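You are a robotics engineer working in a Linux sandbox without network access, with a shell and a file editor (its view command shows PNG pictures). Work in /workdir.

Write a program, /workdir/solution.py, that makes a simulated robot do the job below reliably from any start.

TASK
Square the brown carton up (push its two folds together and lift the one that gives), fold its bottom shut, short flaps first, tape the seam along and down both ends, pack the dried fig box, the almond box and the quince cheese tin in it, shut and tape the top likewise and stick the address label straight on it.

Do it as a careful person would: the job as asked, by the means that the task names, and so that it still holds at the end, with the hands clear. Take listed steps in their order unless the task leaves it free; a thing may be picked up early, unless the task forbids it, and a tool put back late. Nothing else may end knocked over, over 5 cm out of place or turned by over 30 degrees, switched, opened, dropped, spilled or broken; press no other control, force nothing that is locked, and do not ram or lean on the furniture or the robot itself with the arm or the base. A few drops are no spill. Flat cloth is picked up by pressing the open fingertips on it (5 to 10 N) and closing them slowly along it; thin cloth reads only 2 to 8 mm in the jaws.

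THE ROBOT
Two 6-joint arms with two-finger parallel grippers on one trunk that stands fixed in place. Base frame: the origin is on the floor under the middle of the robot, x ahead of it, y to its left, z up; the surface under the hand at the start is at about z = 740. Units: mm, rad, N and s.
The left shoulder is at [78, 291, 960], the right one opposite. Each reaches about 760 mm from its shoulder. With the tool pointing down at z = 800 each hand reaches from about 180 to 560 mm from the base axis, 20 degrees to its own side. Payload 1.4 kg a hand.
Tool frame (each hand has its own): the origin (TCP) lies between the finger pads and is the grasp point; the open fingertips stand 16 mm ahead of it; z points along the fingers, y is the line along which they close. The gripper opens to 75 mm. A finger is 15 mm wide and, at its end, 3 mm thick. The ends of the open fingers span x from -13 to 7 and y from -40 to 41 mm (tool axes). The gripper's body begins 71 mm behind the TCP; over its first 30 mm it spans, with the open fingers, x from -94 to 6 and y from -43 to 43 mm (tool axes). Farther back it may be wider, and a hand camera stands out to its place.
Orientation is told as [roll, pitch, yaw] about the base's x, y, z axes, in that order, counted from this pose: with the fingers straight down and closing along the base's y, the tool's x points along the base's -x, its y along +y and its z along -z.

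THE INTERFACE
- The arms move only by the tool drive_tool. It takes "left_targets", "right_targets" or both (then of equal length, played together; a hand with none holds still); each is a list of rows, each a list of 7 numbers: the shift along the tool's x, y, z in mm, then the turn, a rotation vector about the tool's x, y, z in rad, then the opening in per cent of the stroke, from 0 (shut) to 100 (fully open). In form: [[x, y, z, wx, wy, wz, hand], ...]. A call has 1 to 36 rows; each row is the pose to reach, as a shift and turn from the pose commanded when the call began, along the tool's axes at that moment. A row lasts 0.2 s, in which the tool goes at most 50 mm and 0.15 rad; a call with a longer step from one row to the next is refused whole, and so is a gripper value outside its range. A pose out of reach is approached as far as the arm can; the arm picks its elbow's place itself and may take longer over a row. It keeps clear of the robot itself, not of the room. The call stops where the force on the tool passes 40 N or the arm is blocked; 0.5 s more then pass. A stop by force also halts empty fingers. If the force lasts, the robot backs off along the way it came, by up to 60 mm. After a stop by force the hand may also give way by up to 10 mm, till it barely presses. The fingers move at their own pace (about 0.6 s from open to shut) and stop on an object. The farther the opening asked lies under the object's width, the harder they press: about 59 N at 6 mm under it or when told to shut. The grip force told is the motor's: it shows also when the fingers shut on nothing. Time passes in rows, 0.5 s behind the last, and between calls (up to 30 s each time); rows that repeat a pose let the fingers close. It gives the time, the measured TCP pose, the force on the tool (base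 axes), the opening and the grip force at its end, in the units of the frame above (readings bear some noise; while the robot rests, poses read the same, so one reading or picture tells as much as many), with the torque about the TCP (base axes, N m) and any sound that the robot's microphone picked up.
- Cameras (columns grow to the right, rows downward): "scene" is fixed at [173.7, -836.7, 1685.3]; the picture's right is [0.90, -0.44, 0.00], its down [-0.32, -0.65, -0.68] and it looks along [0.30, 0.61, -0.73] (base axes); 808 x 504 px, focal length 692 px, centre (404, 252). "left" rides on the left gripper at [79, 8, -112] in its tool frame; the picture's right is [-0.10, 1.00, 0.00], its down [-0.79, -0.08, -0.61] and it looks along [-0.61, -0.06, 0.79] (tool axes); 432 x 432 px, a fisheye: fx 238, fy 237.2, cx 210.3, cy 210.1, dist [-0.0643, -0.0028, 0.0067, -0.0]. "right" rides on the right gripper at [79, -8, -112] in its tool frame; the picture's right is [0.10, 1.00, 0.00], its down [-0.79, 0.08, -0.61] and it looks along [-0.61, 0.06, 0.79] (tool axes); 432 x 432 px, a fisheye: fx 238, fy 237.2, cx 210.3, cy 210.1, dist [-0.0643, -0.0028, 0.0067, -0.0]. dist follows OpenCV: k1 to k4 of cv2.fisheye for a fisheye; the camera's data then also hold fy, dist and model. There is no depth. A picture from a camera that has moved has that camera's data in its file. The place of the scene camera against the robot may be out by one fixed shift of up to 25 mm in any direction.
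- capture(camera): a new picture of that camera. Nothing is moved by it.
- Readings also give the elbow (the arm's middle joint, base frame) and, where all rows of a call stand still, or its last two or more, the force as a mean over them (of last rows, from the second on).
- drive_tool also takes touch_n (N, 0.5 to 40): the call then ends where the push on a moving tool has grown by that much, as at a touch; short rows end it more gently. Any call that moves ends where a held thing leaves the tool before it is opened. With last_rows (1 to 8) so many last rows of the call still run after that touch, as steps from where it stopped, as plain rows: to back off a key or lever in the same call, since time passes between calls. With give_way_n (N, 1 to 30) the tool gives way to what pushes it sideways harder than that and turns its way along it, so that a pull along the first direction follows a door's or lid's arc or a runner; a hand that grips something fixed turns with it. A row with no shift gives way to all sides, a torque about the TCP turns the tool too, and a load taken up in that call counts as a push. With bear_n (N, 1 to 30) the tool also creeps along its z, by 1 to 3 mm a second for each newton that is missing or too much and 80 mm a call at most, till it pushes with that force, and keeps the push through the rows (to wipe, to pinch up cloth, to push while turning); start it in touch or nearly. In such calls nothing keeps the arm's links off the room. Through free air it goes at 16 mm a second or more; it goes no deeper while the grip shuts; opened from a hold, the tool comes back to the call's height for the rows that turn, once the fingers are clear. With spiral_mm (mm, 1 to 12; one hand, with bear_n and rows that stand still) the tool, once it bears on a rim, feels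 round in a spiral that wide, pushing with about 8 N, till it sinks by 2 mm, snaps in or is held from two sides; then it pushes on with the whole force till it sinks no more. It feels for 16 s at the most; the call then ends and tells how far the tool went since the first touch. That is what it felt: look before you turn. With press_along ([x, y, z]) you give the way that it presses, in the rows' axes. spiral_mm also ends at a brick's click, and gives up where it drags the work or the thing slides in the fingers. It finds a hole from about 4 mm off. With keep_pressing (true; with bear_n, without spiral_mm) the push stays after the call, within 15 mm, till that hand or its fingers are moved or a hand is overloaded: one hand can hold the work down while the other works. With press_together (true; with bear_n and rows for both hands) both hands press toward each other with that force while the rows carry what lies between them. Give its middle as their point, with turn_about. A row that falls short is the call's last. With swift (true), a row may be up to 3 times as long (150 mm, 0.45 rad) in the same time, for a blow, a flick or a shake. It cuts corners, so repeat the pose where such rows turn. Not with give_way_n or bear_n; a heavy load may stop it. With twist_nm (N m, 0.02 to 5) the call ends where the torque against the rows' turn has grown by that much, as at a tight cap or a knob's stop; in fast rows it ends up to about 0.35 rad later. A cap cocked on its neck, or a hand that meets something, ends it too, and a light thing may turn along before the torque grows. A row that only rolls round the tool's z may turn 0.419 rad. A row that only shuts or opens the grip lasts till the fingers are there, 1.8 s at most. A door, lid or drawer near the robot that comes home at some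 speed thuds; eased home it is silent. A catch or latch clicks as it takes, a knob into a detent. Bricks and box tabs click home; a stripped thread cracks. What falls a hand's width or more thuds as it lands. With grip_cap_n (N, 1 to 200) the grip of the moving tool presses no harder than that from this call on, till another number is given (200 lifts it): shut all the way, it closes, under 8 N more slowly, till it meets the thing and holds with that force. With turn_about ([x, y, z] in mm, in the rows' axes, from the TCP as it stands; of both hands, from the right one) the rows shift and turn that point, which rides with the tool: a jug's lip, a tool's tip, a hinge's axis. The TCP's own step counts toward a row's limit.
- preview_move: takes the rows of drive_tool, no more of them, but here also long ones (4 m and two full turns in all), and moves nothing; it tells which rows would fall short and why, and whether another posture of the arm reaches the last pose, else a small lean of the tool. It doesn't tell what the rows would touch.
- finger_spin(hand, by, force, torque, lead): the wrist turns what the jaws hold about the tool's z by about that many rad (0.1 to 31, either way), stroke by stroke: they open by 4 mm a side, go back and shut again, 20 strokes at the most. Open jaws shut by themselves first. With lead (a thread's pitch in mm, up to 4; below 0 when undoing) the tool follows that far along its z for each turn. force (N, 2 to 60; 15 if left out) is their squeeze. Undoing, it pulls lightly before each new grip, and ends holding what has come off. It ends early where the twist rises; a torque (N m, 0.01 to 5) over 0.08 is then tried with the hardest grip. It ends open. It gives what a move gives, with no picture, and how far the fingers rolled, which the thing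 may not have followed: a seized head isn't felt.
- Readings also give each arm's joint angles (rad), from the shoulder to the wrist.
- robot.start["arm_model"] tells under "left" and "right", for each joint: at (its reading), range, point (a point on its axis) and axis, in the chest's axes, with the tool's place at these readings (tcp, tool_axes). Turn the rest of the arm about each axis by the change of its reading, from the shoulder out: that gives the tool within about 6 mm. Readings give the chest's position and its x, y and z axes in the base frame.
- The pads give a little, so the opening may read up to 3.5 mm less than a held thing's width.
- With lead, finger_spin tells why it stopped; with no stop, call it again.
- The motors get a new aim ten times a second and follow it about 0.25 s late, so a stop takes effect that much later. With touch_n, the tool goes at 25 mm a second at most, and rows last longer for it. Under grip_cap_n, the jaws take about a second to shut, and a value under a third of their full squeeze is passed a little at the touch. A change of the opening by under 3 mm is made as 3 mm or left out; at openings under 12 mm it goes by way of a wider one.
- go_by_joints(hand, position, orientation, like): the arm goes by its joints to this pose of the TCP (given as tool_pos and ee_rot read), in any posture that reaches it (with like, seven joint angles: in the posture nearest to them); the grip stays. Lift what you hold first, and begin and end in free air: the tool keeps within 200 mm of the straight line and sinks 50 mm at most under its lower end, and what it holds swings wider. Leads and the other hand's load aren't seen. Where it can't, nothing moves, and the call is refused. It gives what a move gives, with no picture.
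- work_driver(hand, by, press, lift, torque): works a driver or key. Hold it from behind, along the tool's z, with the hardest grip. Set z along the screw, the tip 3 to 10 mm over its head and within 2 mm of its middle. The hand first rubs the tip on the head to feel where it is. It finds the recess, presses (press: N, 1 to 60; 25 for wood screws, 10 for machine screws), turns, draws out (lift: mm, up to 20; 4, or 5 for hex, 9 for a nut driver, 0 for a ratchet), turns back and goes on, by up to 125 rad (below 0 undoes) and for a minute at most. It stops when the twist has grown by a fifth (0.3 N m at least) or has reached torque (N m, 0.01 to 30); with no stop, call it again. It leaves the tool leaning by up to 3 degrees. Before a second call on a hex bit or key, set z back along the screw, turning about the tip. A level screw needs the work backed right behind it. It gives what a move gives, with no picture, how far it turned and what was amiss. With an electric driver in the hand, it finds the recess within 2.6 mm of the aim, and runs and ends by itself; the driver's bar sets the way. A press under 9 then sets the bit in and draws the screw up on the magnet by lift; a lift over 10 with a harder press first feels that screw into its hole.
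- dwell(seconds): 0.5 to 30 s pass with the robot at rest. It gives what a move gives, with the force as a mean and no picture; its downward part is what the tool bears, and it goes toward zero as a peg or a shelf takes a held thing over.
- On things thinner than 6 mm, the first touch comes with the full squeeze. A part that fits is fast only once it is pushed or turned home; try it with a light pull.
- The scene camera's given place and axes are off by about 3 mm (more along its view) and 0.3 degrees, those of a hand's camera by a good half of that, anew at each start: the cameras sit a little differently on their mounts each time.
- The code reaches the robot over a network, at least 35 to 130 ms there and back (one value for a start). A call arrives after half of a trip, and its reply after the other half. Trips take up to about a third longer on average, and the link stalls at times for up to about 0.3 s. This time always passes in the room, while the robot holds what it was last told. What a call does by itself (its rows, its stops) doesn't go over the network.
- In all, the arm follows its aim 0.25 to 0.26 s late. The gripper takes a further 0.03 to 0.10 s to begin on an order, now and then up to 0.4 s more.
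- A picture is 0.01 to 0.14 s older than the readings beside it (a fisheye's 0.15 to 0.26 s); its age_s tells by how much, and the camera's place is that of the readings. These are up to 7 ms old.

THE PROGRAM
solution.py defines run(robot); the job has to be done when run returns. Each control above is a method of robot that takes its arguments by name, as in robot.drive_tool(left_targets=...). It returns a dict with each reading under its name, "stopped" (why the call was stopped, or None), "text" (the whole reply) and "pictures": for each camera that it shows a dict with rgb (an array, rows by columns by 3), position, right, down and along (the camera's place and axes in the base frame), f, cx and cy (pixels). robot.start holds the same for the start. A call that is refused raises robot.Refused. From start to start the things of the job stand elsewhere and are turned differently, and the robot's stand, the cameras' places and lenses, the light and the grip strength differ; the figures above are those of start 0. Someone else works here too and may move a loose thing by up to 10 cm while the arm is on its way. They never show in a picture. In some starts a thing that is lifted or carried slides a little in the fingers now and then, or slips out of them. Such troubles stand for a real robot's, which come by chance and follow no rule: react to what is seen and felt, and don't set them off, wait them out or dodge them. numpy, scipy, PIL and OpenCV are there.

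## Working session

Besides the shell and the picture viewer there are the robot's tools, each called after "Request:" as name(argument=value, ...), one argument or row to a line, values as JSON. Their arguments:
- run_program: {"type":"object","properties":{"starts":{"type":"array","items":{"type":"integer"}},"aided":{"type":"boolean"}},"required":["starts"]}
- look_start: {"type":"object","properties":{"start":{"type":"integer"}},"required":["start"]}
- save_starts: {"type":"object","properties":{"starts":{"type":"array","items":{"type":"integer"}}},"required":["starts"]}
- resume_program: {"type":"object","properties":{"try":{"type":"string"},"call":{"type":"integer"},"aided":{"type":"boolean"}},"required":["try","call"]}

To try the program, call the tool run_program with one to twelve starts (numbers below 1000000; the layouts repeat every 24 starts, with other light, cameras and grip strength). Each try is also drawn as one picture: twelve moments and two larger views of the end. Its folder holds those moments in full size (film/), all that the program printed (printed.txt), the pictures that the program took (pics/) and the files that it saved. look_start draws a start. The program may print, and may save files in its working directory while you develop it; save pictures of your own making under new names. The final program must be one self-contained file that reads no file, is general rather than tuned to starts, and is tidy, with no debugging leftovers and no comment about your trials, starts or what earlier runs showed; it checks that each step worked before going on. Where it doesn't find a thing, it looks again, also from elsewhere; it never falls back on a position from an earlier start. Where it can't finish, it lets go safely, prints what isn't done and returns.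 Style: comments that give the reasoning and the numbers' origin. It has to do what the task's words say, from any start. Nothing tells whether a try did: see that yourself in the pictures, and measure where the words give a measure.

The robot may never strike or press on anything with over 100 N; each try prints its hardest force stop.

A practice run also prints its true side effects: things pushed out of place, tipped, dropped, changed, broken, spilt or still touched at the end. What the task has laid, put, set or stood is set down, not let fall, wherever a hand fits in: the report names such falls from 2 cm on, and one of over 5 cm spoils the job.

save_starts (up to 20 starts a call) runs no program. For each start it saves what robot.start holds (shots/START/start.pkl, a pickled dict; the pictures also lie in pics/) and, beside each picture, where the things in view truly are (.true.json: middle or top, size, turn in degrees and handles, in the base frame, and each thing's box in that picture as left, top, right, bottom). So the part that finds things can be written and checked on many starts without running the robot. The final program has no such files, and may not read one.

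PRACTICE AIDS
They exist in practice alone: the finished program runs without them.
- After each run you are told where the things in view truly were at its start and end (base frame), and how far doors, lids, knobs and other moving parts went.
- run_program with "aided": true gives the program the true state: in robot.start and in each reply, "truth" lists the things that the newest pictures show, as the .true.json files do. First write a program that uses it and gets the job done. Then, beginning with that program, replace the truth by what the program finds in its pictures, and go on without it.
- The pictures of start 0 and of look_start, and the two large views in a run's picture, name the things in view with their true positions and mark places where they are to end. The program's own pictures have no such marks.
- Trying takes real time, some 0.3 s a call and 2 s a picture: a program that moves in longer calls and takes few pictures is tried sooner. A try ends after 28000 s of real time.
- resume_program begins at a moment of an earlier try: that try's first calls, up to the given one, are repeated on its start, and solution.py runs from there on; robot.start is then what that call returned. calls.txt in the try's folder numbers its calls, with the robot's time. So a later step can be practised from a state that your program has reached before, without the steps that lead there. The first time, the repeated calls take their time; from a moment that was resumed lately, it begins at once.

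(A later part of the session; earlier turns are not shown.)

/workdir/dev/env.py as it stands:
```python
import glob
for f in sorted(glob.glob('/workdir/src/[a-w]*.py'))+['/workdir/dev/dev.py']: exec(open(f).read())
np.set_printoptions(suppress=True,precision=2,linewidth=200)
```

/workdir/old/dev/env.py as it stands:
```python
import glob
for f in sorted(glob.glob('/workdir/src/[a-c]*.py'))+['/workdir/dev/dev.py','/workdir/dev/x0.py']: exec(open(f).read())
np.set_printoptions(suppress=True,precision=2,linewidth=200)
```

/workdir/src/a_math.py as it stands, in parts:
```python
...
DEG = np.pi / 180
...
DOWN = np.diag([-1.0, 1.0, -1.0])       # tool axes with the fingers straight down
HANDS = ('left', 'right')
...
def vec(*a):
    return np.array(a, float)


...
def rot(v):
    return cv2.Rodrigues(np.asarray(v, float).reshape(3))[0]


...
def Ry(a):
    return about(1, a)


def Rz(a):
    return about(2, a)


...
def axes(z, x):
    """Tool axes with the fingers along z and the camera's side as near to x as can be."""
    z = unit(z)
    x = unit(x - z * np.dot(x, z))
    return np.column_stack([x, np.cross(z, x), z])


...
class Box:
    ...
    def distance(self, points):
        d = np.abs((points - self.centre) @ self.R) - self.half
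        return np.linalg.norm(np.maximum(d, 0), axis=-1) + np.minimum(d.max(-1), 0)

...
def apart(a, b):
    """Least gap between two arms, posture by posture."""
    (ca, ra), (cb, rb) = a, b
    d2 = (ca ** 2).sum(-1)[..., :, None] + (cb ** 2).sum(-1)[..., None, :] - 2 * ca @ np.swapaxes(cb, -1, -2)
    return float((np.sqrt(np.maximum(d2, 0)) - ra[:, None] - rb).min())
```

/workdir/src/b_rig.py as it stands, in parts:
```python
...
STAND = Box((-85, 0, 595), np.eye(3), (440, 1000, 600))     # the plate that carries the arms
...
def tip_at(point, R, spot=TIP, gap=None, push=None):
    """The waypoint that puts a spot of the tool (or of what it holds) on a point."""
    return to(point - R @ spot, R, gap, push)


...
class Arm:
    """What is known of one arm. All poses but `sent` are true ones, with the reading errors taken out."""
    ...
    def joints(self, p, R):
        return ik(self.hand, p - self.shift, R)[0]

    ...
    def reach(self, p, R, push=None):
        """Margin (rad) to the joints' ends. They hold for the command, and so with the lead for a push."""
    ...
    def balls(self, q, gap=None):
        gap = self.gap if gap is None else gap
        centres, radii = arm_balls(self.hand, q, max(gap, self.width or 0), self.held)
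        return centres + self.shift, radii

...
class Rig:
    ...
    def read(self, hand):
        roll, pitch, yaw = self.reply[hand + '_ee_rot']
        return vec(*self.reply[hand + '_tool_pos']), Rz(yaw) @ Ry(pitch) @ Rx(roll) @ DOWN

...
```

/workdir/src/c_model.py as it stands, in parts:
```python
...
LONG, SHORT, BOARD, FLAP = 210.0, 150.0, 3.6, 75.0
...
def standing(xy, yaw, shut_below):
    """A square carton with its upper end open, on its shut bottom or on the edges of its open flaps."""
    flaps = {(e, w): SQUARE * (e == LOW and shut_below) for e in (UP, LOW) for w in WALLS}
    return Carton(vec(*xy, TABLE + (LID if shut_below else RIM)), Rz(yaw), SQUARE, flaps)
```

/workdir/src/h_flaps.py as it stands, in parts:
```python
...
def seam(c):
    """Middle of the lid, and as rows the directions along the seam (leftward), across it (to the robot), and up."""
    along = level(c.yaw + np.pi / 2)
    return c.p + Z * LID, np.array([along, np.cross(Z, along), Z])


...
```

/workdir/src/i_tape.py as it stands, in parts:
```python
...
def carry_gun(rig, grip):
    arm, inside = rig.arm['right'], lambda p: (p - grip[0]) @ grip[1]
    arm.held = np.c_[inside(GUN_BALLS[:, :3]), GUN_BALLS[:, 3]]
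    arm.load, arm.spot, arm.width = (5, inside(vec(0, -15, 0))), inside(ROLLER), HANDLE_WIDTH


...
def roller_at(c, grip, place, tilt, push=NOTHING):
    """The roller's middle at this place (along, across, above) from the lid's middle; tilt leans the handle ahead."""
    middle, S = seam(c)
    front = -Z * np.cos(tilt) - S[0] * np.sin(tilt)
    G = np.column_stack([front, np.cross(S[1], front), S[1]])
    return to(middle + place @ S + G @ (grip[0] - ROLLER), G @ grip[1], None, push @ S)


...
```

View /workdir/v/s.png

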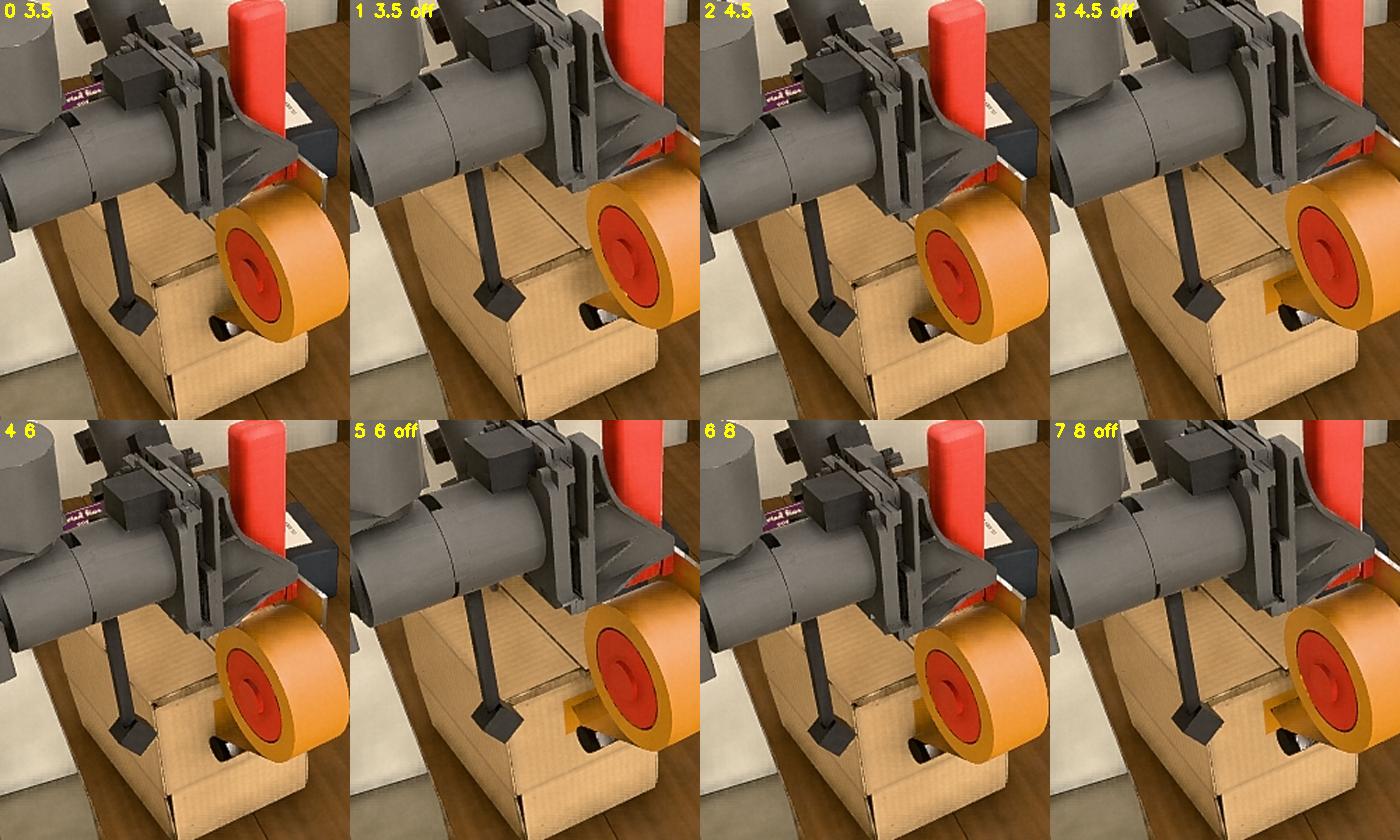

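```bash
cd /workdir
cat > /tmp/s3.py <<'E'
exec(open('/workdir/dev/env.py').read())
class G: pass
g=G(); g.arm={h:Arm(h) for h in HANDS}; A=g.arm['right']; Lf=g.arm['left']
a=LONG/2+BOARD; r=12.5; rng=np.random.default_rng(0)
def ways(c,T,grip):
    pts=[(-a-r-20,-55,0,0,0),(-a-r,-55,0,5,0),(-a,r,0,1,-3),(-30,r,0,1,-6),(40,r,45,1,-6),(a+r+30,-55,30,0,0),(a+r+5,0,T,0,0),(a+r,-15,T,-5,0),(a+r,-50,T,-5,0)]
    return [roller_at(c,grip,vec(t,0,z),th*DEG,vec(ft,0,fz)) for t,z,th,ft,fz in pts]
for shut in (False,True):
  for x,y,yaw in ((420,-50,10),(420,-150,10),(420,-220,10),(420,40,10),(460,-50,20),(460,-150,20),(460,-50,30),(460,-150,30)):
    c=standing((x,y),yaw*DEG,shut); s=f'{shut} {x} {y} {yaw}:'
    for lam in (0,-20):
        grip=vec(-80,-25,-6),Ry(-lam*DEG)@axes(-Z,X); carry_gun(g,grip)
        W=ways(c,88,grip); m=[A.reach(w[0],w[1],w[3]) for w in W]; q=A.joints(np.array([w[0] for w in W]),np.array([w[1] for w in W])); B=A.balls(q,22)
        st=(STAND.distance(B[0])-B[1])[...,-9:].min()
        mid,S=seam(c)
        def ev(v):
            at,off,lx,ly,ty=v
            if abs(at)>95 or abs(off)>62 or np.hypot(lx,ly)>40: return -1e3
            R=rot(vec(lx,ly,0)*DEG)@Rz(ty*DEG)@DOWN; w=tip_at(mid+S[0]*at+S[1]*off,R); mm=Lf.reach(w[0],w[1],-12*Z)
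            if mm<.1: return -500+mm
            bl=Lf.balls(Lf.joints(w[0],w[1]),10); return apart(bl,(B[0][6:],B[1]))
        V=rng.uniform([-95,-60,-35,-35,-150],[95,60,35,35,120],(150,5)); best=max(((ev(v),tuple(v)) for v in V))
        for k in range(200):
            v=np.array(best[1])+rng.normal(0,1,5)*[15,12,6,6,15]; best=max(best,(ev(v),tuple(v)))
        s+=f'  lam{lam} m {min(m):.2f}@{np.argmin(m)} stand {st:.0f} hold {best[0]:.0f} {np.round(best[1]).astype(int)}'
    print(s,flush=True)
E
time python3 /tmp/s3.py
```

```text
False 420 -50 10:  lam0 m 0.17@7 stand 16 hold 38 [  37   49  -20  -22 -143]  lam-20 m -0.01@1 stand 16 hold 49 [ 38  45  -4 -38  30]
False 420 -150 10:  lam0 m 0.22@8 stand 12 hold 47 [ 37  59 -27 -29   2]  lam-20 m -0.04@0 stand 12 hold 53 [  35   59  -21    2 -167]
False 420 -220 10:  lam0 m 0.27@7 stand 10 hold 35 [ 75  59 -20 -22 -17]  lam-20 m -1.00@0 stand 9 hold 44 [ 22  33 -26 -23   0]
False 420 40 10:  lam0 m -1.00@6 stand 3 hold 31 [  -7   62   -5  -36 -162]  lam-20 m -1.00@6 stand -1 hold 45 [ -29   61  -23  -30 -144]
False 460 -50 20:  lam0 m 0.34@7 stand 6 hold 17 [ 62 -17  -2 -38  45]  lam-20 m 0.03@0 stand 14 hold 57 [   0   51  -31  -18 -157]
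False 460 -150 20:  lam0 m 0.36@8 stand 3 hold 25 [ 52 -48  -8 -35  47]  lam-20 m -0.03@0 stand 9 hold 50 [ -17  -37  -27  -27 -162]
False 460 -50 30:  lam0 m 0.45@7 stand -13 hold 30 [ 61  51 -21 -33  -3]  lam-20 m 0.05@0 stand -11 hold 62 [  24   59  -21  -22 -144]
False 460 -150 30:  lam0 m 0.18@8 stand -13 hold 44 [ 15  -6 -22 -32 -14]  lam-20 m -0.03@0 stand -13 hold 45 [  46  -61  -29   -3 -136]
True 420 -50 10:  lam0 m 0.17@8 stand -6 hold 46 [-52  57 -23 -31 -82]  lam-20 m -1.00@0 stand 3 hold 60 [ 13  52 -13 -29  13]
True 420 -150 10:  lam0 m 0.22@7 stand 1 hold 50 [ -13    6  -35   -8 -153]  lam-20 m -1.00@0 stand 4 hold 58 [  -6  -49  -27  -12 -153]
True 420 -220 10:  lam0 m 0.13@8 stand -0 hold 40 [ 15  38 -27 -12  15]  lam-20 m -1.00@0 stand 2 hold 44 [ -3 -14 -30 -21  15]
True 420 40 10:  lam0 m -1.00@6 stand -30 hold 36 [ -90   58   19  -35 -173]  lam-20 m -1.00@0 stand -37 hold 51 [ -67   54   12  -35 -131]
True 460 -50 20:  lam0 m 0.34@7 stand -9 hold 42 [ 44  57 -11 -38  15]  lam-20 m -1.00@0 stand 4 hold 65 [ -28   -2  -28  -22 -152]
True 460 -150 20:  lam0 m 0.20@8 stand -10 hold 57 [ -5  43 -24 -30   8]  lam-20 m -1.00@0 stand 2 hold 65 [-44 -25 -31 -23  42]
True 460 -50 30:  lam0 m 0.34@8 stand -45 hold 41 [  53   53  -22  -21 -153]  lam-20 m -1.00@0 stand -25 hold 73 [-32  -6 -14 -35  29]
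True 460 -150 30:  lam0 m -0.01@8 stand -46 hold 64 [-32  59 -33 -21  -5]  lam-20 m -1.00@0 stand -30 hold 66 [ -22   30  -36    7 -160]
real	0m4.272s
user	0m4.060s
sys	0m0.134s
```

```bash
cd /workdir && ls && ls src dev && wc -l src/* dev/*.py && cat src/a_math.py src/b_rig.py
```

```text
dev
old
pics
runs
shots
solution.py
src
start0
v
dev:
B
L
b.sh
base.py
cal6.py
calfit.py
common.py
dev.py
dry.py
e1.py
e2.py
e3.py
e4.py
e5.py
e6.py
e7.py
e8.py
env.py
errfit.py
fake.py
lay.py
mk.sh
ov.py
rig2.py
search_tape.py
sheet.py
shift6
t1.py
t2.py
x0.py
x1.py
x2.py
x3.py
x4.py
x5.py
x6.py
x7.py
x8.py
y1.py
y2.py
y3.py
y4.py

src:
a_math.py
b_rig.py
c_model.py
h_flaps.py
i_tape.py
   209 src/a_math.py
   322 src/b_rig.py
    77 src/c_model.py
   181 src/h_flaps.py
   109 src/i_tape.py
   165 dev/base.py
     1 dev/cal6.py
    59 dev/calfit.py
     3 dev/common.py
   159 dev/dev.py
     3 dev/dry.py
    18 dev/e1.py
    24 dev/e2.py
    27 dev/e3.py
    20 dev/e4.py
    14 dev/e5.py
    19 dev/e6.py
    11 dev/e7.py
    10 dev/e8.py
     3 dev/env.py
    41 dev/errfit.py
    34 dev/fake.py
    29 dev/lay.py
    23 dev/ov.py
    90 dev/rig2.py
    27 dev/search_tape.py
    17 dev/sheet.py
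    17 dev/t1.py
     7 dev/t2.py
   240 dev/x0.py
     7 dev/x1.py
     5 dev/x2.py
    20 dev/x3.py
    16 dev/x4.py
    14 dev/x5.py
    15 dev/x6.py
     9 dev/x7.py
    26 dev/x8.py
    11 dev/y1.py
    13 dev/y2.py
    22 dev/y3.py
    11 dev/y4.py
  2128 total
import re
from itertools import product

import cv2
import numpy as np
from scipy import ndimage
from scipy.optimize import least_squares
from scipy.spatial.transform import Rotation

# ---------------------------------------------------------------- geometry (mm, rad, N; base frame)

X, Y, Z = np.eye(3)
NOTHING = np.zeros(3)
DEG = np.pi / 180
TABLE = 740.0
DOWN = np.diag([-1.0, 1.0, -1.0])       # tool axes with the fingers straight down
HANDS = ('left', 'right')
SIDE = {'left': 1, 'right': -1}
OTHER = {'left': 'right', 'right': 'left'}


class GiveUp(Exception):
    """A step that cannot be done; the text says which."""


def vec(*a):
    return np.array(a, float)


def norm(v):
    return float(np.linalg.norm(v))


def unit(v):
    return np.asarray(v, float) / np.linalg.norm(v)


def wrap(a, period=2 * np.pi):
    return (a + period / 2) % period - period / 2


def rot(v):
    return cv2.Rodrigues(np.asarray(v, float).reshape(3))[0]


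def rotvec(R):
    return Rotation.from_matrix(R).as_rotvec()


def about(axis, angle):
    """Turn about base axis 0, 1 or 2; an array of angles gives an array of matrices."""
    angle = np.asarray(angle, float)
    R = np.zeros(angle.shape + (3, 3))
    i, j = (axis + 1) % 3, (axis + 2) % 3
    R[..., axis, axis] = 1
    R[..., i, i] = R[..., j, j] = np.cos(angle)
    R[..., j, i] = np.sin(angle)
    R[..., i, j] = -np.sin(angle)
    return R


def Rx(a):
    return about(0, a)


def Ry(a):
    return about(1, a)


def Rz(a):
    return about(2, a)


def heading(v):
    return float(np.arctan2(v[1], v[0]))


def level(a):
    return vec(np.cos(a), np.sin(a), 0)


def axes(z, x):
    """Tool axes with the fingers along z and the camera's side as near to x as can be."""
    z = unit(z)
    x = unit(x - z * np.dot(x, z))
    return np.column_stack([x, np.cross(z, x), z])


# ---------------------------------------------------------------- the arms

# Link lengths and joint ranges, reduced from robot.start["arm_model"]; the right arm mirrors the left.
SHOULDER, UPPER, FORE, FORE_TILT, WRIST = 20.0, 264.0, 252.4, 0.2395, 74.0
WRIST_TO_TCP = vec(44.2, 0, 166)
RANGE = np.array([[-2.583, 3.019], [-1.535, 2.059], [0.035, 3.054], [-1.535, 1.535], [0.035, 3.106], [-2.059, 2.059]])


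def mount(hand):
    return vec(60, 300 * SIDE[hand], 960)


def chain(hand, q):
    """TCP, tool axes, and a point on each joint's axis with that axis. Takes one posture or many."""
    s, q = SIDE[hand], np.moveaxis(np.asarray(q, float), -1, 0)
    A = Rz(-s * q[0])
    B = A @ Ry(q[1] + q[2] + q[3])
    C = B @ Rx(-s * (q[4] - np.pi / 2))
    R = C @ Rz(-s * q[5])
    shoulder = mount(hand) + A[..., 0] * SHOULDER
    elbow = shoulder + (A @ Ry(q[1]))[..., 2] * UPPER
    fore = elbow + (A @ Ry(q[1] + q[2] - FORE_TILT))[..., 2] * FORE
    wrist = fore + B[..., 2] * WRIST
    points = np.stack([0 * wrist + mount(hand), shoulder, elbow, fore, wrist, wrist], -2)
    turns = np.stack([-s * A[..., 2], A[..., 1], A[..., 1], A[..., 1], -s * B[..., 0], -s * C[..., 2]], -2)
    return wrist + R @ WRIST_TO_TCP, R, points, turns


def fk(hand, q):
    return chain(hand, q)[:2]


def ik(hand, p, R):
    """Elbow-up posture for one pose or many, and how far (rad) it keeps from the joints' ends and a straight arm."""
    s = SIDE[hand]
    w = p - R @ WRIST_TO_TCP - mount(hand)
    swing = np.arctan2(w[..., 1], w[..., 0])
    z = np.einsum('...ji,...j->...i', Rz(swing), R[..., 2])
    aside = np.arcsin(np.clip(-z[..., 1], -1, 1))
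    pitch = np.arctan2(z[..., 0], z[..., 2])
    pitch = np.where(pitch < -np.pi / 2, pitch + 2 * np.pi, pitch)
    out = np.hypot(w[..., 0], w[..., 1]) - SHOULDER - WRIST * np.sin(pitch)
    up = w[..., 2] - WRIST * np.cos(pitch)
    far = np.hypot(out, up)
    bend = np.arccos(np.clip((far ** 2 - UPPER ** 2 - FORE ** 2) / (2 * UPPER * FORE), -1, 1))
    q2 = np.arctan2(out, up) - np.arctan2(FORE * np.sin(bend), UPPER + FORE * np.cos(bend))
    q3 = bend + FORE_TILT
    M = np.swapaxes(Rz(swing) @ Ry(pitch) @ Rx(aside), -1, -2) @ R
    q = np.stack([-s * swing, q2, q3, pitch - q2 - q3, np.pi / 2 - s * aside,
                  -s * np.arctan2(M[..., 1, 0], M[..., 0, 0])], -1)
    margin = np.minimum(q - RANGE[:, 0], RANGE[:, 1] - q).min(-1)
    margin = np.minimum(margin, 1.4 - np.abs(aside))        # the wrist is singular at a quarter turn aside
    return q, np.minimum(margin, bend - 0.25 - np.maximum(far - UPPER - FORE, 0) / 100)


def joint_torque(hand, q, force, point):
    """N m at each joint that make the tool push with this force at this point (tool frame)."""
    p, R, points, turns = chain(hand, q)
    return np.einsum('...ij,...j->...i', np.cross(turns, (p + R @ point)[..., None, :] - points), force) / 1000


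# ---------------------------------------------------------------- what could collide

def finger_balls():
    """One finger as balls (x, y from its inner face, z, radius): a fin that widens toward the tool's -x."""
    balls = []
    for z, back, r in ((13.5, -10, 2.2), (8, -15, 2.8), (0, -22, 4), (-10, -31, 5.2), (-21, -43, 6.5),
                       (-33, -62, 8.5), (-44, -85, 9), (-58, -96, 12)):
        count = int(np.clip((6 - back) / (2.4 * r), 2, 4))
        balls += [(x, r, z, r) for x in np.linspace(back + r, 6 - r, count)]
    return np.array(balls)


FINGER = finger_balls()
PALM = np.array([(x, y, -72, 13) for x in (-82, -57, -32, -7) for y in (-30, 0, 30)]      # slide plate
                + [(-44, 0, z, 32) for z in (-105, -130, -160)] + [(-82, 0, -92, 14)]     # motor
                + [(x, 0, -117, 8) for x in (0, 20, 40, 60)] + [(87, 0, -121, 20)])       # camera on its rod


def arm_balls(hand, q, gap, held=None):
    """Centres (..., n, 3) and radii of balls that cover the arm, fingers first; held adds balls in the tool frame."""
    p, R, points, turns = chain(hand, q)
    fingers = FINGER + vec(0, gap / 2, 0, 0)
    tool = np.vstack([fingers, fingers * vec(1, -1, 1, 1), PALM] + ([] if held is None else [held]))
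    shoulder, elbow, fore, wrist = (points[..., i, :] for i in range(1, 5))
    knee = elbow + np.cross((fore - elbow) / FORE, turns[..., 1, :]) * 55      # the forearm is cranked at the elbow
    motor = -SIDE[hand] * turns[..., 4, :]
    links = ([(shoulder + (elbow - shoulder) * t, 45) for t in (0, 0.25, 0.5, 0.75, 1)]
             + [(knee + (fore - knee) * t, 40) for t in (0.1, 0.3, 0.5, 0.7, 0.85, 1)]
             + [((fore + wrist) / 2, 36), (wrist - motor * 55, 38)])
    centres = np.concatenate([p[..., None, :] + np.einsum('...ij,kj->...ki', R, tool[:, :3]),
                              np.stack([c for c, _ in links], -2)], -2)
    return centres, np.r_[tool[:, 3], [r for _, r in links]]


class Box:
    """A block in the room: its middle, its axes as columns, and its full size."""

    def __init__(self, centre, R, size):
        self.centre, self.R, self.half = np.asarray(centre, float), R, np.asarray(size, float) / 2

    def distance(self, points):
        d = np.abs((points - self.centre) @ self.R) - self.half
        return np.linalg.norm(np.maximum(d, 0), axis=-1) + np.minimum(d.max(-1), 0)

    def corners(self):
        signs = np.array([(i, j, k) for i in (-1, 1) for j in (-1, 1) for k in (-1, 1)])
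        return self.centre + signs * self.half @ self.R.T


def clear_of(balls, boxes):
    """Least gap between the balls of an arm (one posture or many) and the boxes."""
    centres, radii = balls
    return min([float((b.distance(centres) - radii).min()) for b in boxes], default=1e3)


def apart(a, b):
    """Least gap between two arms, posture by posture."""
    (ca, ra), (cb, rb) = a, b
    d2 = (ca ** 2).sum(-1)[..., :, None] + (cb ** 2).sum(-1)[..., None, :] - 2 * ca @ np.swapaxes(cb, -1, -2)
    return float((np.sqrt(np.maximum(d2, 0)) - ra[:, None] - rb).min())


# ---------------------------------------------------------------- moving the arms

# Measured by reversing each joint in free air: how far it stays behind its command, and its play behind the reading.
DRAG = vec(0.28, 0.62, 0.52, 0.33, 0.48, 0.40) * DEG
PLAY = vec(0.18, 0.03, 0.03, 0.03, 0.06, 0.09) * DEG
STIFFNESS = vec(80, 80, 80, 10, 10, 10)      # N m/rad, from the give under known loads
TIP = vec(-1, 0, 16)                         # middle of the fingertips, tool frame
OPEN = 75.0
STAND = Box((-85, 0, 595), np.eye(3), (440, 1000, 600))     # the plate that carries the arms


def to(p=None, R=None, gap=None, push=None):
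    """A waypoint: TCP, tool axes, opening (mm) and the force to press with; None keeps what was."""
    return [p, R, gap, push]


def tip_at(point, R, spot=TIP, gap=None, push=None):
    """The waypoint that puts a spot of the tool (or of what it holds) on a point."""
    return to(point - R @ spot, R, gap, push)


def backed(way, by, gap=None):
    """The waypoint this far back along the fingers."""
    return to(way[0] - by * way[1][:, 2], way[1], gap)


class Arm:
    """What is known of one arm. All poses but `sent` are true ones, with the reading errors taken out."""

    def __init__(self, hand):
        self.hand = hand
        self.offset, self.shift, self.eye = np.zeros(6), np.zeros(3), np.zeros(6)     # joints, base, camera mount
        self.sense = np.zeros(6)        # the way each joint last moved, -1 to 1
        self.trim = np.zeros(6)         # what is left of the following error
        self.gap, self.push, self.spot = OPEN, np.zeros(3), TIP
        self.load = None                # weight (N) and its place in the tool frame
        self.held = None                # balls that cover a held thing
        self.width = None               # the opening on a held thing
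        self.aim = self.sent = None

    def empty(self):
        self.load = self.held = self.width = None
        self.spot = TIP

    def joints(self, p, R):
        return ik(self.hand, p - self.shift, R)[0]

    def pose(self, q):
        p, R = fk(self.hand, q)
        return p + self.shift, R

    def reach(self, p, R, push=None):
        """Margin (rad) to the joints' ends. They hold for the command, and so with the lead for a push."""
        q, margin = ik(self.hand, p - self.shift, R)
        if np.min(margin) < -0.1:
            return -1.0
        q = q - self.offset
        if push is not None:
            q = q + joint_torque(self.hand, q, push, self.spot) / STIFFNESS
        return float(np.min(ik(self.hand, *fk(self.hand, q))[1]))

    def balls(self, q, gap=None):
        gap = self.gap if gap is None else gap
        centres, radii = arm_balls(self.hand, q, max(gap, self.width or 0), self.held)
        return centres + self.shift, radii

    def lead(self, q, sense, push):
        """How far the command has to lie beyond a true posture: reading error, friction, load and wanted push."""
        torque = joint_torque(self.hand, q, push, self.spot)
        if self.load is not None:
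            torque = torque + joint_torque(self.hand, q, self.load[0] * Z, self.load[1])
        return (DRAG + PLAY) * sense + torque / STIFFNESS + self.trim - self.offset


class Rig:
    """Both arms, driven in true poses, and the things that free moves keep away from."""

    def __init__(self, robot):
        self.robot, self.reply = robot, robot.start
        self.carton, self.things = None, {}
        self.arm = {h: Arm(h) for h in HANDS}
        self.rng = np.random.default_rng(0)
        for h in HANDS:
            self.arm[h].sent = self.arm[h].aim = self.read(h)

    def read(self, hand):
        roll, pitch, yaw = self.reply[hand + '_ee_rot']
        return vec(*self.reply[hand + '_tool_pos']), Rz(yaw) @ Ry(pitch) @ Rx(roll) @ DOWN

    def posture(self, hand):
        arm = self.arm[hand]
        return ik(hand, *self.read(hand))[0] + arm.offset - PLAY * arm.sense

    def at(self, hand):
        return self.arm[hand].pose(self.posture(hand))

    def point(self, hand, spot=TIP):
        p, R = self.at(hand)
        return p + R @ spot

    def opening(self, hand):
        return self.reply[hand + '_grip_width']

    def wait(self, seconds):
        self.reply = self.robot.dwell(seconds=seconds)

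    def grip(self, hand, gap, cap=200):
        self.reply = self.robot.drive_tool(**{hand + '_targets': [[0, 0, 0, 0, 0, 0, gap / OPEN * 100]]},
                                           grip_cap_n=cap)
        self.arm[hand].gap = gap

    def steps(self, ways, speed, turn):
        """Cuts the waypoints of one or both hands into rows that keep in step."""
        rows = {h: [] for h in ways}
        last = {h: [*self.arm[h].aim, self.arm[h].gap, self.arm[h].push] for h in ways}
        for i in range(max(map(len, ways.values()))):
            goal = {h: [old if new is None else new for new, old in zip(w[min(i, len(w) - 1)], last[h])]
                    for h, w in ways.items()}
            spin = {h: rotvec(last[h][1].T @ goal[h][1]) for h in ways}
            n = max(int(np.ceil(max(norm(goal[h][0] - last[h][0]) / speed, norm(spin[h]) / turn,
                                    norm(goal[h][3] - last[h][3]) / 2, 1) - 1e-6)) for h in ways)
            for h in ways:
                a, b = last[h], goal[h]
                rows[h] += [(a[0] + (b[0] - a[0]) * t, a[1] @ rot(spin[h] * t), b[2], a[3] + (b[3] - a[3]) * t)
                            for t in np.arange(1, n + 1) / n]
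            last = goal
        return rows

    def go(self, left=None, right=None, speed=25, turn=0.1, hold=0, **options):
        """Straight moves through the waypoints; speed (mm) and turn (rad) are per row. False if it was stopped."""
        ways = {h: w for h, w in zip(HANDS, (left, right)) if w is not None}
        rows = self.steps(ways, speed, turn)
        return self.play({h: r + r[-1:] * hold for h, r in rows.items()}, **options)

    def move(self, hand, *ways, **options):
        return self.go(**{hand: list(ways)}, **options)

    def shift(self, hand, by, **options):
        return self.move(hand, to(self.arm[hand].aim[0] + by), **options)

    def commands(self, rows):
        """Each row with the pose to send for it. Where the lead makes a step too long for a row, it is halved."""
        plan = {h: [] for h in rows}
        state = {h: (self.arm[h].joints(*self.arm[h].aim), self.arm[h].sense, ik(h, *self.arm[h].sent)[0])
                 for h in rows}
        for i in range(len(next(iter(rows.values())))):
            new, parts = {}, 1
            for h, (before, sense, sent) in state.items():
                q = self.arm[h].joints(*rows[h][i][:2])
                sense = np.clip(sense + (q - before) / (0.15 * DEG), -1, 1)
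                new[h] = q, sense, q + self.arm[h].lead(q, sense, rows[h][i][3])
                (p0, R0), (p1, R1) = fk(h, sent), fk(h, new[h][2])
                parts = max(parts, int(np.ceil(max(norm(p1 - p0) / 47, norm(rotvec(R0.T @ R1)) / 0.125))))
            for h in rows:
                plan[h] += [(*fk(h, q), new[h][1], rows[h][i]) for q in np.linspace(state[h][2], new[h][2], parts + 1)[1:]]
            state = new
        return plan

    def play(self, rows, **options):
        plan = self.commands(rows)
        while all(plan.values()):
            targets = {}
            for h in plan:
                p0, R0 = self.arm[h].sent
                targets[h] = np.array([[*R0.T @ (p - p0), *rotvec(R0.T @ R), row[2] / OPEN * 100]
                                       for p, R, _, row in plan[h][:36]])
            # A call ends before it has turned by 1.9 rad, where rotation vectors stop adding up well.
            turned = np.max([np.linalg.norm(t[:, 3:6], axis=1) for t in targets.values()], 0)
            count = int(np.argmax(np.r_[turned, 9] > 1.9))
            self.reply = self.robot.drive_tool(**{h + '_targets': t[:count].tolist() for h, t in targets.items()},
                                               **options)
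            stopped = self.reply['stopped']
            row = re.search(r'row (\d+)', stopped or '')
            last = (min(int(row.group(1)), count) if row else count) - 1
            for h in plan:
                arm = self.arm[h]
                start = plan[h][last - 1][0] if last else arm.sent[0]
                p, R, arm.sense, row = plan[h][last]
                arm.sent, arm.aim, (arm.gap, arm.push) = (p, R), row[:2], row[2:]
                if stopped:
                    self.after_stop(h, start, 'measured one' in stopped)
                plan[h] = plan[h][count:]
            if stopped:
                return False
        return True

    def after_stop(self, hand, start, reset):
        """A stop leaves the command on the row's line as far as the tool got, or puts it on the measured pose."""
        arm = self.arm[hand]
        if reset:
            arm.sent, arm.push = self.read(hand), np.zeros(3)
        else:
            line = arm.sent[0] - start
            arm.sent = start + line * ((self.read(hand)[0] - start) @ line) / max(line @ line, 1e-9), arm.sent[1]
        q = ik(hand, *arm.sent)[0]
        arm.aim = arm.pose(q - arm.lead(q + arm.offset, arm.sense, arm.push))

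    def feel(self, hand):
        """The force with which the hand's spot presses, from how far the soft joints stay behind their aim."""
        arm, q = self.arm[hand], self.posture(hand)
        levers = np.array([joint_torque(hand, q, axis, arm.spot) for axis in (X, Y, Z)]).T / STIFFNESS[:, None]
        return arm.push + np.linalg.lstsq(levers, arm.joints(*arm.aim) - q, rcond=None)[0]

    def settle(self, hand):
        """In free air: takes out what is left of the following error."""
        arm = self.arm[hand]
        arm.trim = np.clip(arm.trim + arm.joints(*arm.aim) - self.posture(hand), -0.1, 0.1)
        self.move(hand, to(), hold=1)

    # -- free moves

    def room(self, without=()):
        """The boxes of all things and of the carton's boards, but for the named ones."""
        boxes = [box for name, box in self.things.items() if name not in without]
        return boxes + (self.carton.boxes(without) if self.carton else [])

    def clearance(self, hand, q, boxes, gap=None, other=True):
        """For each posture, the least gap to the table, the stand, the boxes and the other arm."""
        centres, radii = self.arm[hand].balls(q, gap)
        gaps = [centres[..., 2] - radii - TABLE] + [b.distance(centres) - radii for b in boxes]
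        least = np.minimum(np.min(gaps, 0).min(-1), (STAND.distance(centres) - radii)[..., :-13].min(-1))
        if other:
            mate = self.arm[OTHER[hand]]
            c, r = mate.balls(mate.joints(*mate.aim))
            d2 = (centres ** 2).sum(-1)[..., None] + (c ** 2).sum(-1) - 2 * centres @ c.T
            least = np.minimum(least, (np.sqrt(np.maximum(d2, 0)) - r - radii[:, None]).min((-1, -2)))
        return least

    def judge(self, hand, ways, boxes, gap=None, other=True):
        """Least joint margin (rad) and least gap (mm) over a list of waypoints."""
        p, R = np.array([w[0] for w in ways]), np.array([w[1] for w in ways])
        arm = self.arm[hand]
        reach = arm.reach(p, R, np.array([NOTHING if w[3] is None else w[3] for w in ways]))
        if reach < 0:
            return reach, -1e3
        return reach, float(self.clearance(hand, arm.joints(p, R), boxes, gap, other).min())

    def choose(self, hand, options, plan, boxes, gap=None, room=8, other=True):
        """The option whose waypoints leave 0.15 rad at the joints and `room` mm around the arm, or come nearest.

        Each option begins with its cost, in shares of these margins; `plan` makes the waypoints of the rest.
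        Returns the share that is reached, and the option.
        """
        best = -np.inf, -np.inf, None
        for cost, *option in sorted(options, key=lambda o: o[0]):
            if 1 - cost <= best[0]:
                break
            reach, clear = self.judge(hand, plan(*option), boxes, gap, other)
            share = min(reach / 0.15, clear / room, 1)
            if share - cost > best[0]:
                best = share - cost, share, option
        return best[1:]

    def route(self, hand, goal, gap):
        """A path in joint space that keeps 20 mm off everything, or less close to its two ends."""
        arm, boxes = self.arm[hand], self.room()
        start = arm.joints(*arm.aim)
        ends = [(q, float(self.clearance(hand, q, boxes, gap))) for q in (start, goal)]
        reach = min(0.03, arm.reach(*arm.aim) - 1e-3, arm.reach(*arm.pose(goal)) - 1e-3)

        def free(a, b):
            q = np.linspace(a, b, int(np.abs(b - a).max() / 0.03) + 2)
            need = np.min([np.full(len(q), 20.0)] + [c - 1 + 15 * np.abs(q - e).max(1) for e, c in ends], 0)
            p, R = arm.pose(q)
            return (np.abs(arm.joints(p, R) - q).max() < 1e-3 and arm.reach(p, R) >= reach
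                    and bool((self.clearance(hand, q, boxes, gap) >= need).all()))

        if free(start, goal):
            return [start, goal]
        # Two trees grow toward each other (RRT-connect); the path is then cut short.
        trees = [[(start, None)], [(goal, None)]]
        low, high = np.minimum(start, goal) - 0.7, np.maximum(start, goal) + 0.7
        for attempt in range(2500):
            mine, theirs = trees[attempt % 2], trees[1 - attempt % 2]
            wish = self.rng.uniform(np.maximum(low, RANGE[:, 0]), np.minimum(high, RANGE[:, 1]))
            near = min(mine, key=lambda node: norm(node[0] - wish))
            new = near[0] + (wish - near[0]) * min(1, self.rng.uniform(0.08, 0.6) / norm(wish - near[0]))
            if not free(near[0], new):
                continue
            mine.append((new, near))
            meet = min(theirs, key=lambda node: norm(node[0] - new))
            if free(new, meet[0]):
                break
        else:
            raise GiveUp(f'the {hand} arm finds no free way')
        halves = []
        for node in ((mine[-1], meet) if attempt % 2 == 0 else (meet, mine[-1])):
            halves.append([])
            while node:
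                halves[-1].append(node[0])
                node = node[1]
        path = halves[0][::-1] + halves[1]
        for _ in range(40):
            i, j = sorted(self.rng.integers(0, len(path) - 1, 2))
            a, b = (path[k] + (path[k + 1] - path[k]) * self.rng.random() for k in (i, j))
            if i < j and free(a, b):
                path = path[:i + 1] + [a, b] + path[j + 1:]
        return path

    def travel(self, hand, way, pace=1.0):
        """Takes one hand to a waypoint through free air."""
        arm = self.arm[hand]
        gap = arm.gap if way[2] is None else way[2]
        if arm.reach(way[0], way[1]) < 0.02:
            raise GiveUp(f'the {hand} arm cannot reach {np.round(way[0])}')
        path = self.route(hand, arm.joints(way[0], way[1]), max(gap, arm.gap))
        fine = np.vstack([np.linspace(a, b, 40) for a, b in zip(path, path[1:])])
        p, R = arm.pose(fine)
        turn = np.linalg.norm(Rotation.from_matrix(np.swapaxes(R[:-1], 1, 2) @ R[1:]).as_rotvec(), axis=1)
        # Rows of 36 mm or 0.11 rad leave room for the lead under the call's limits; the ends are eased.
        cost = np.r_[0, np.cumsum(np.maximum(np.linalg.norm(np.diff(p, axis=0), axis=1) / 36, turn / 0.11))] / pace
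        share = np.r_[0.5, np.ones(max(int(np.ceil(cost[-1] - 1.1)), 0)), 0.6]
        marks = np.cumsum(share) / share.sum() * cost[-1]
        p, R = arm.pose(np.column_stack([np.interp(marks, cost, column) for column in fine.T]))
        if not self.play({hand: [(a, b, gap, np.zeros(3)) for a, b in zip(p, R)]}):
            raise Stopped(f"the {hand} arm was stopped on its way: {self.reply['stopped']}")


class Stopped(GiveUp):
    """A free move that ended early, as when a held thing slips out."""
```

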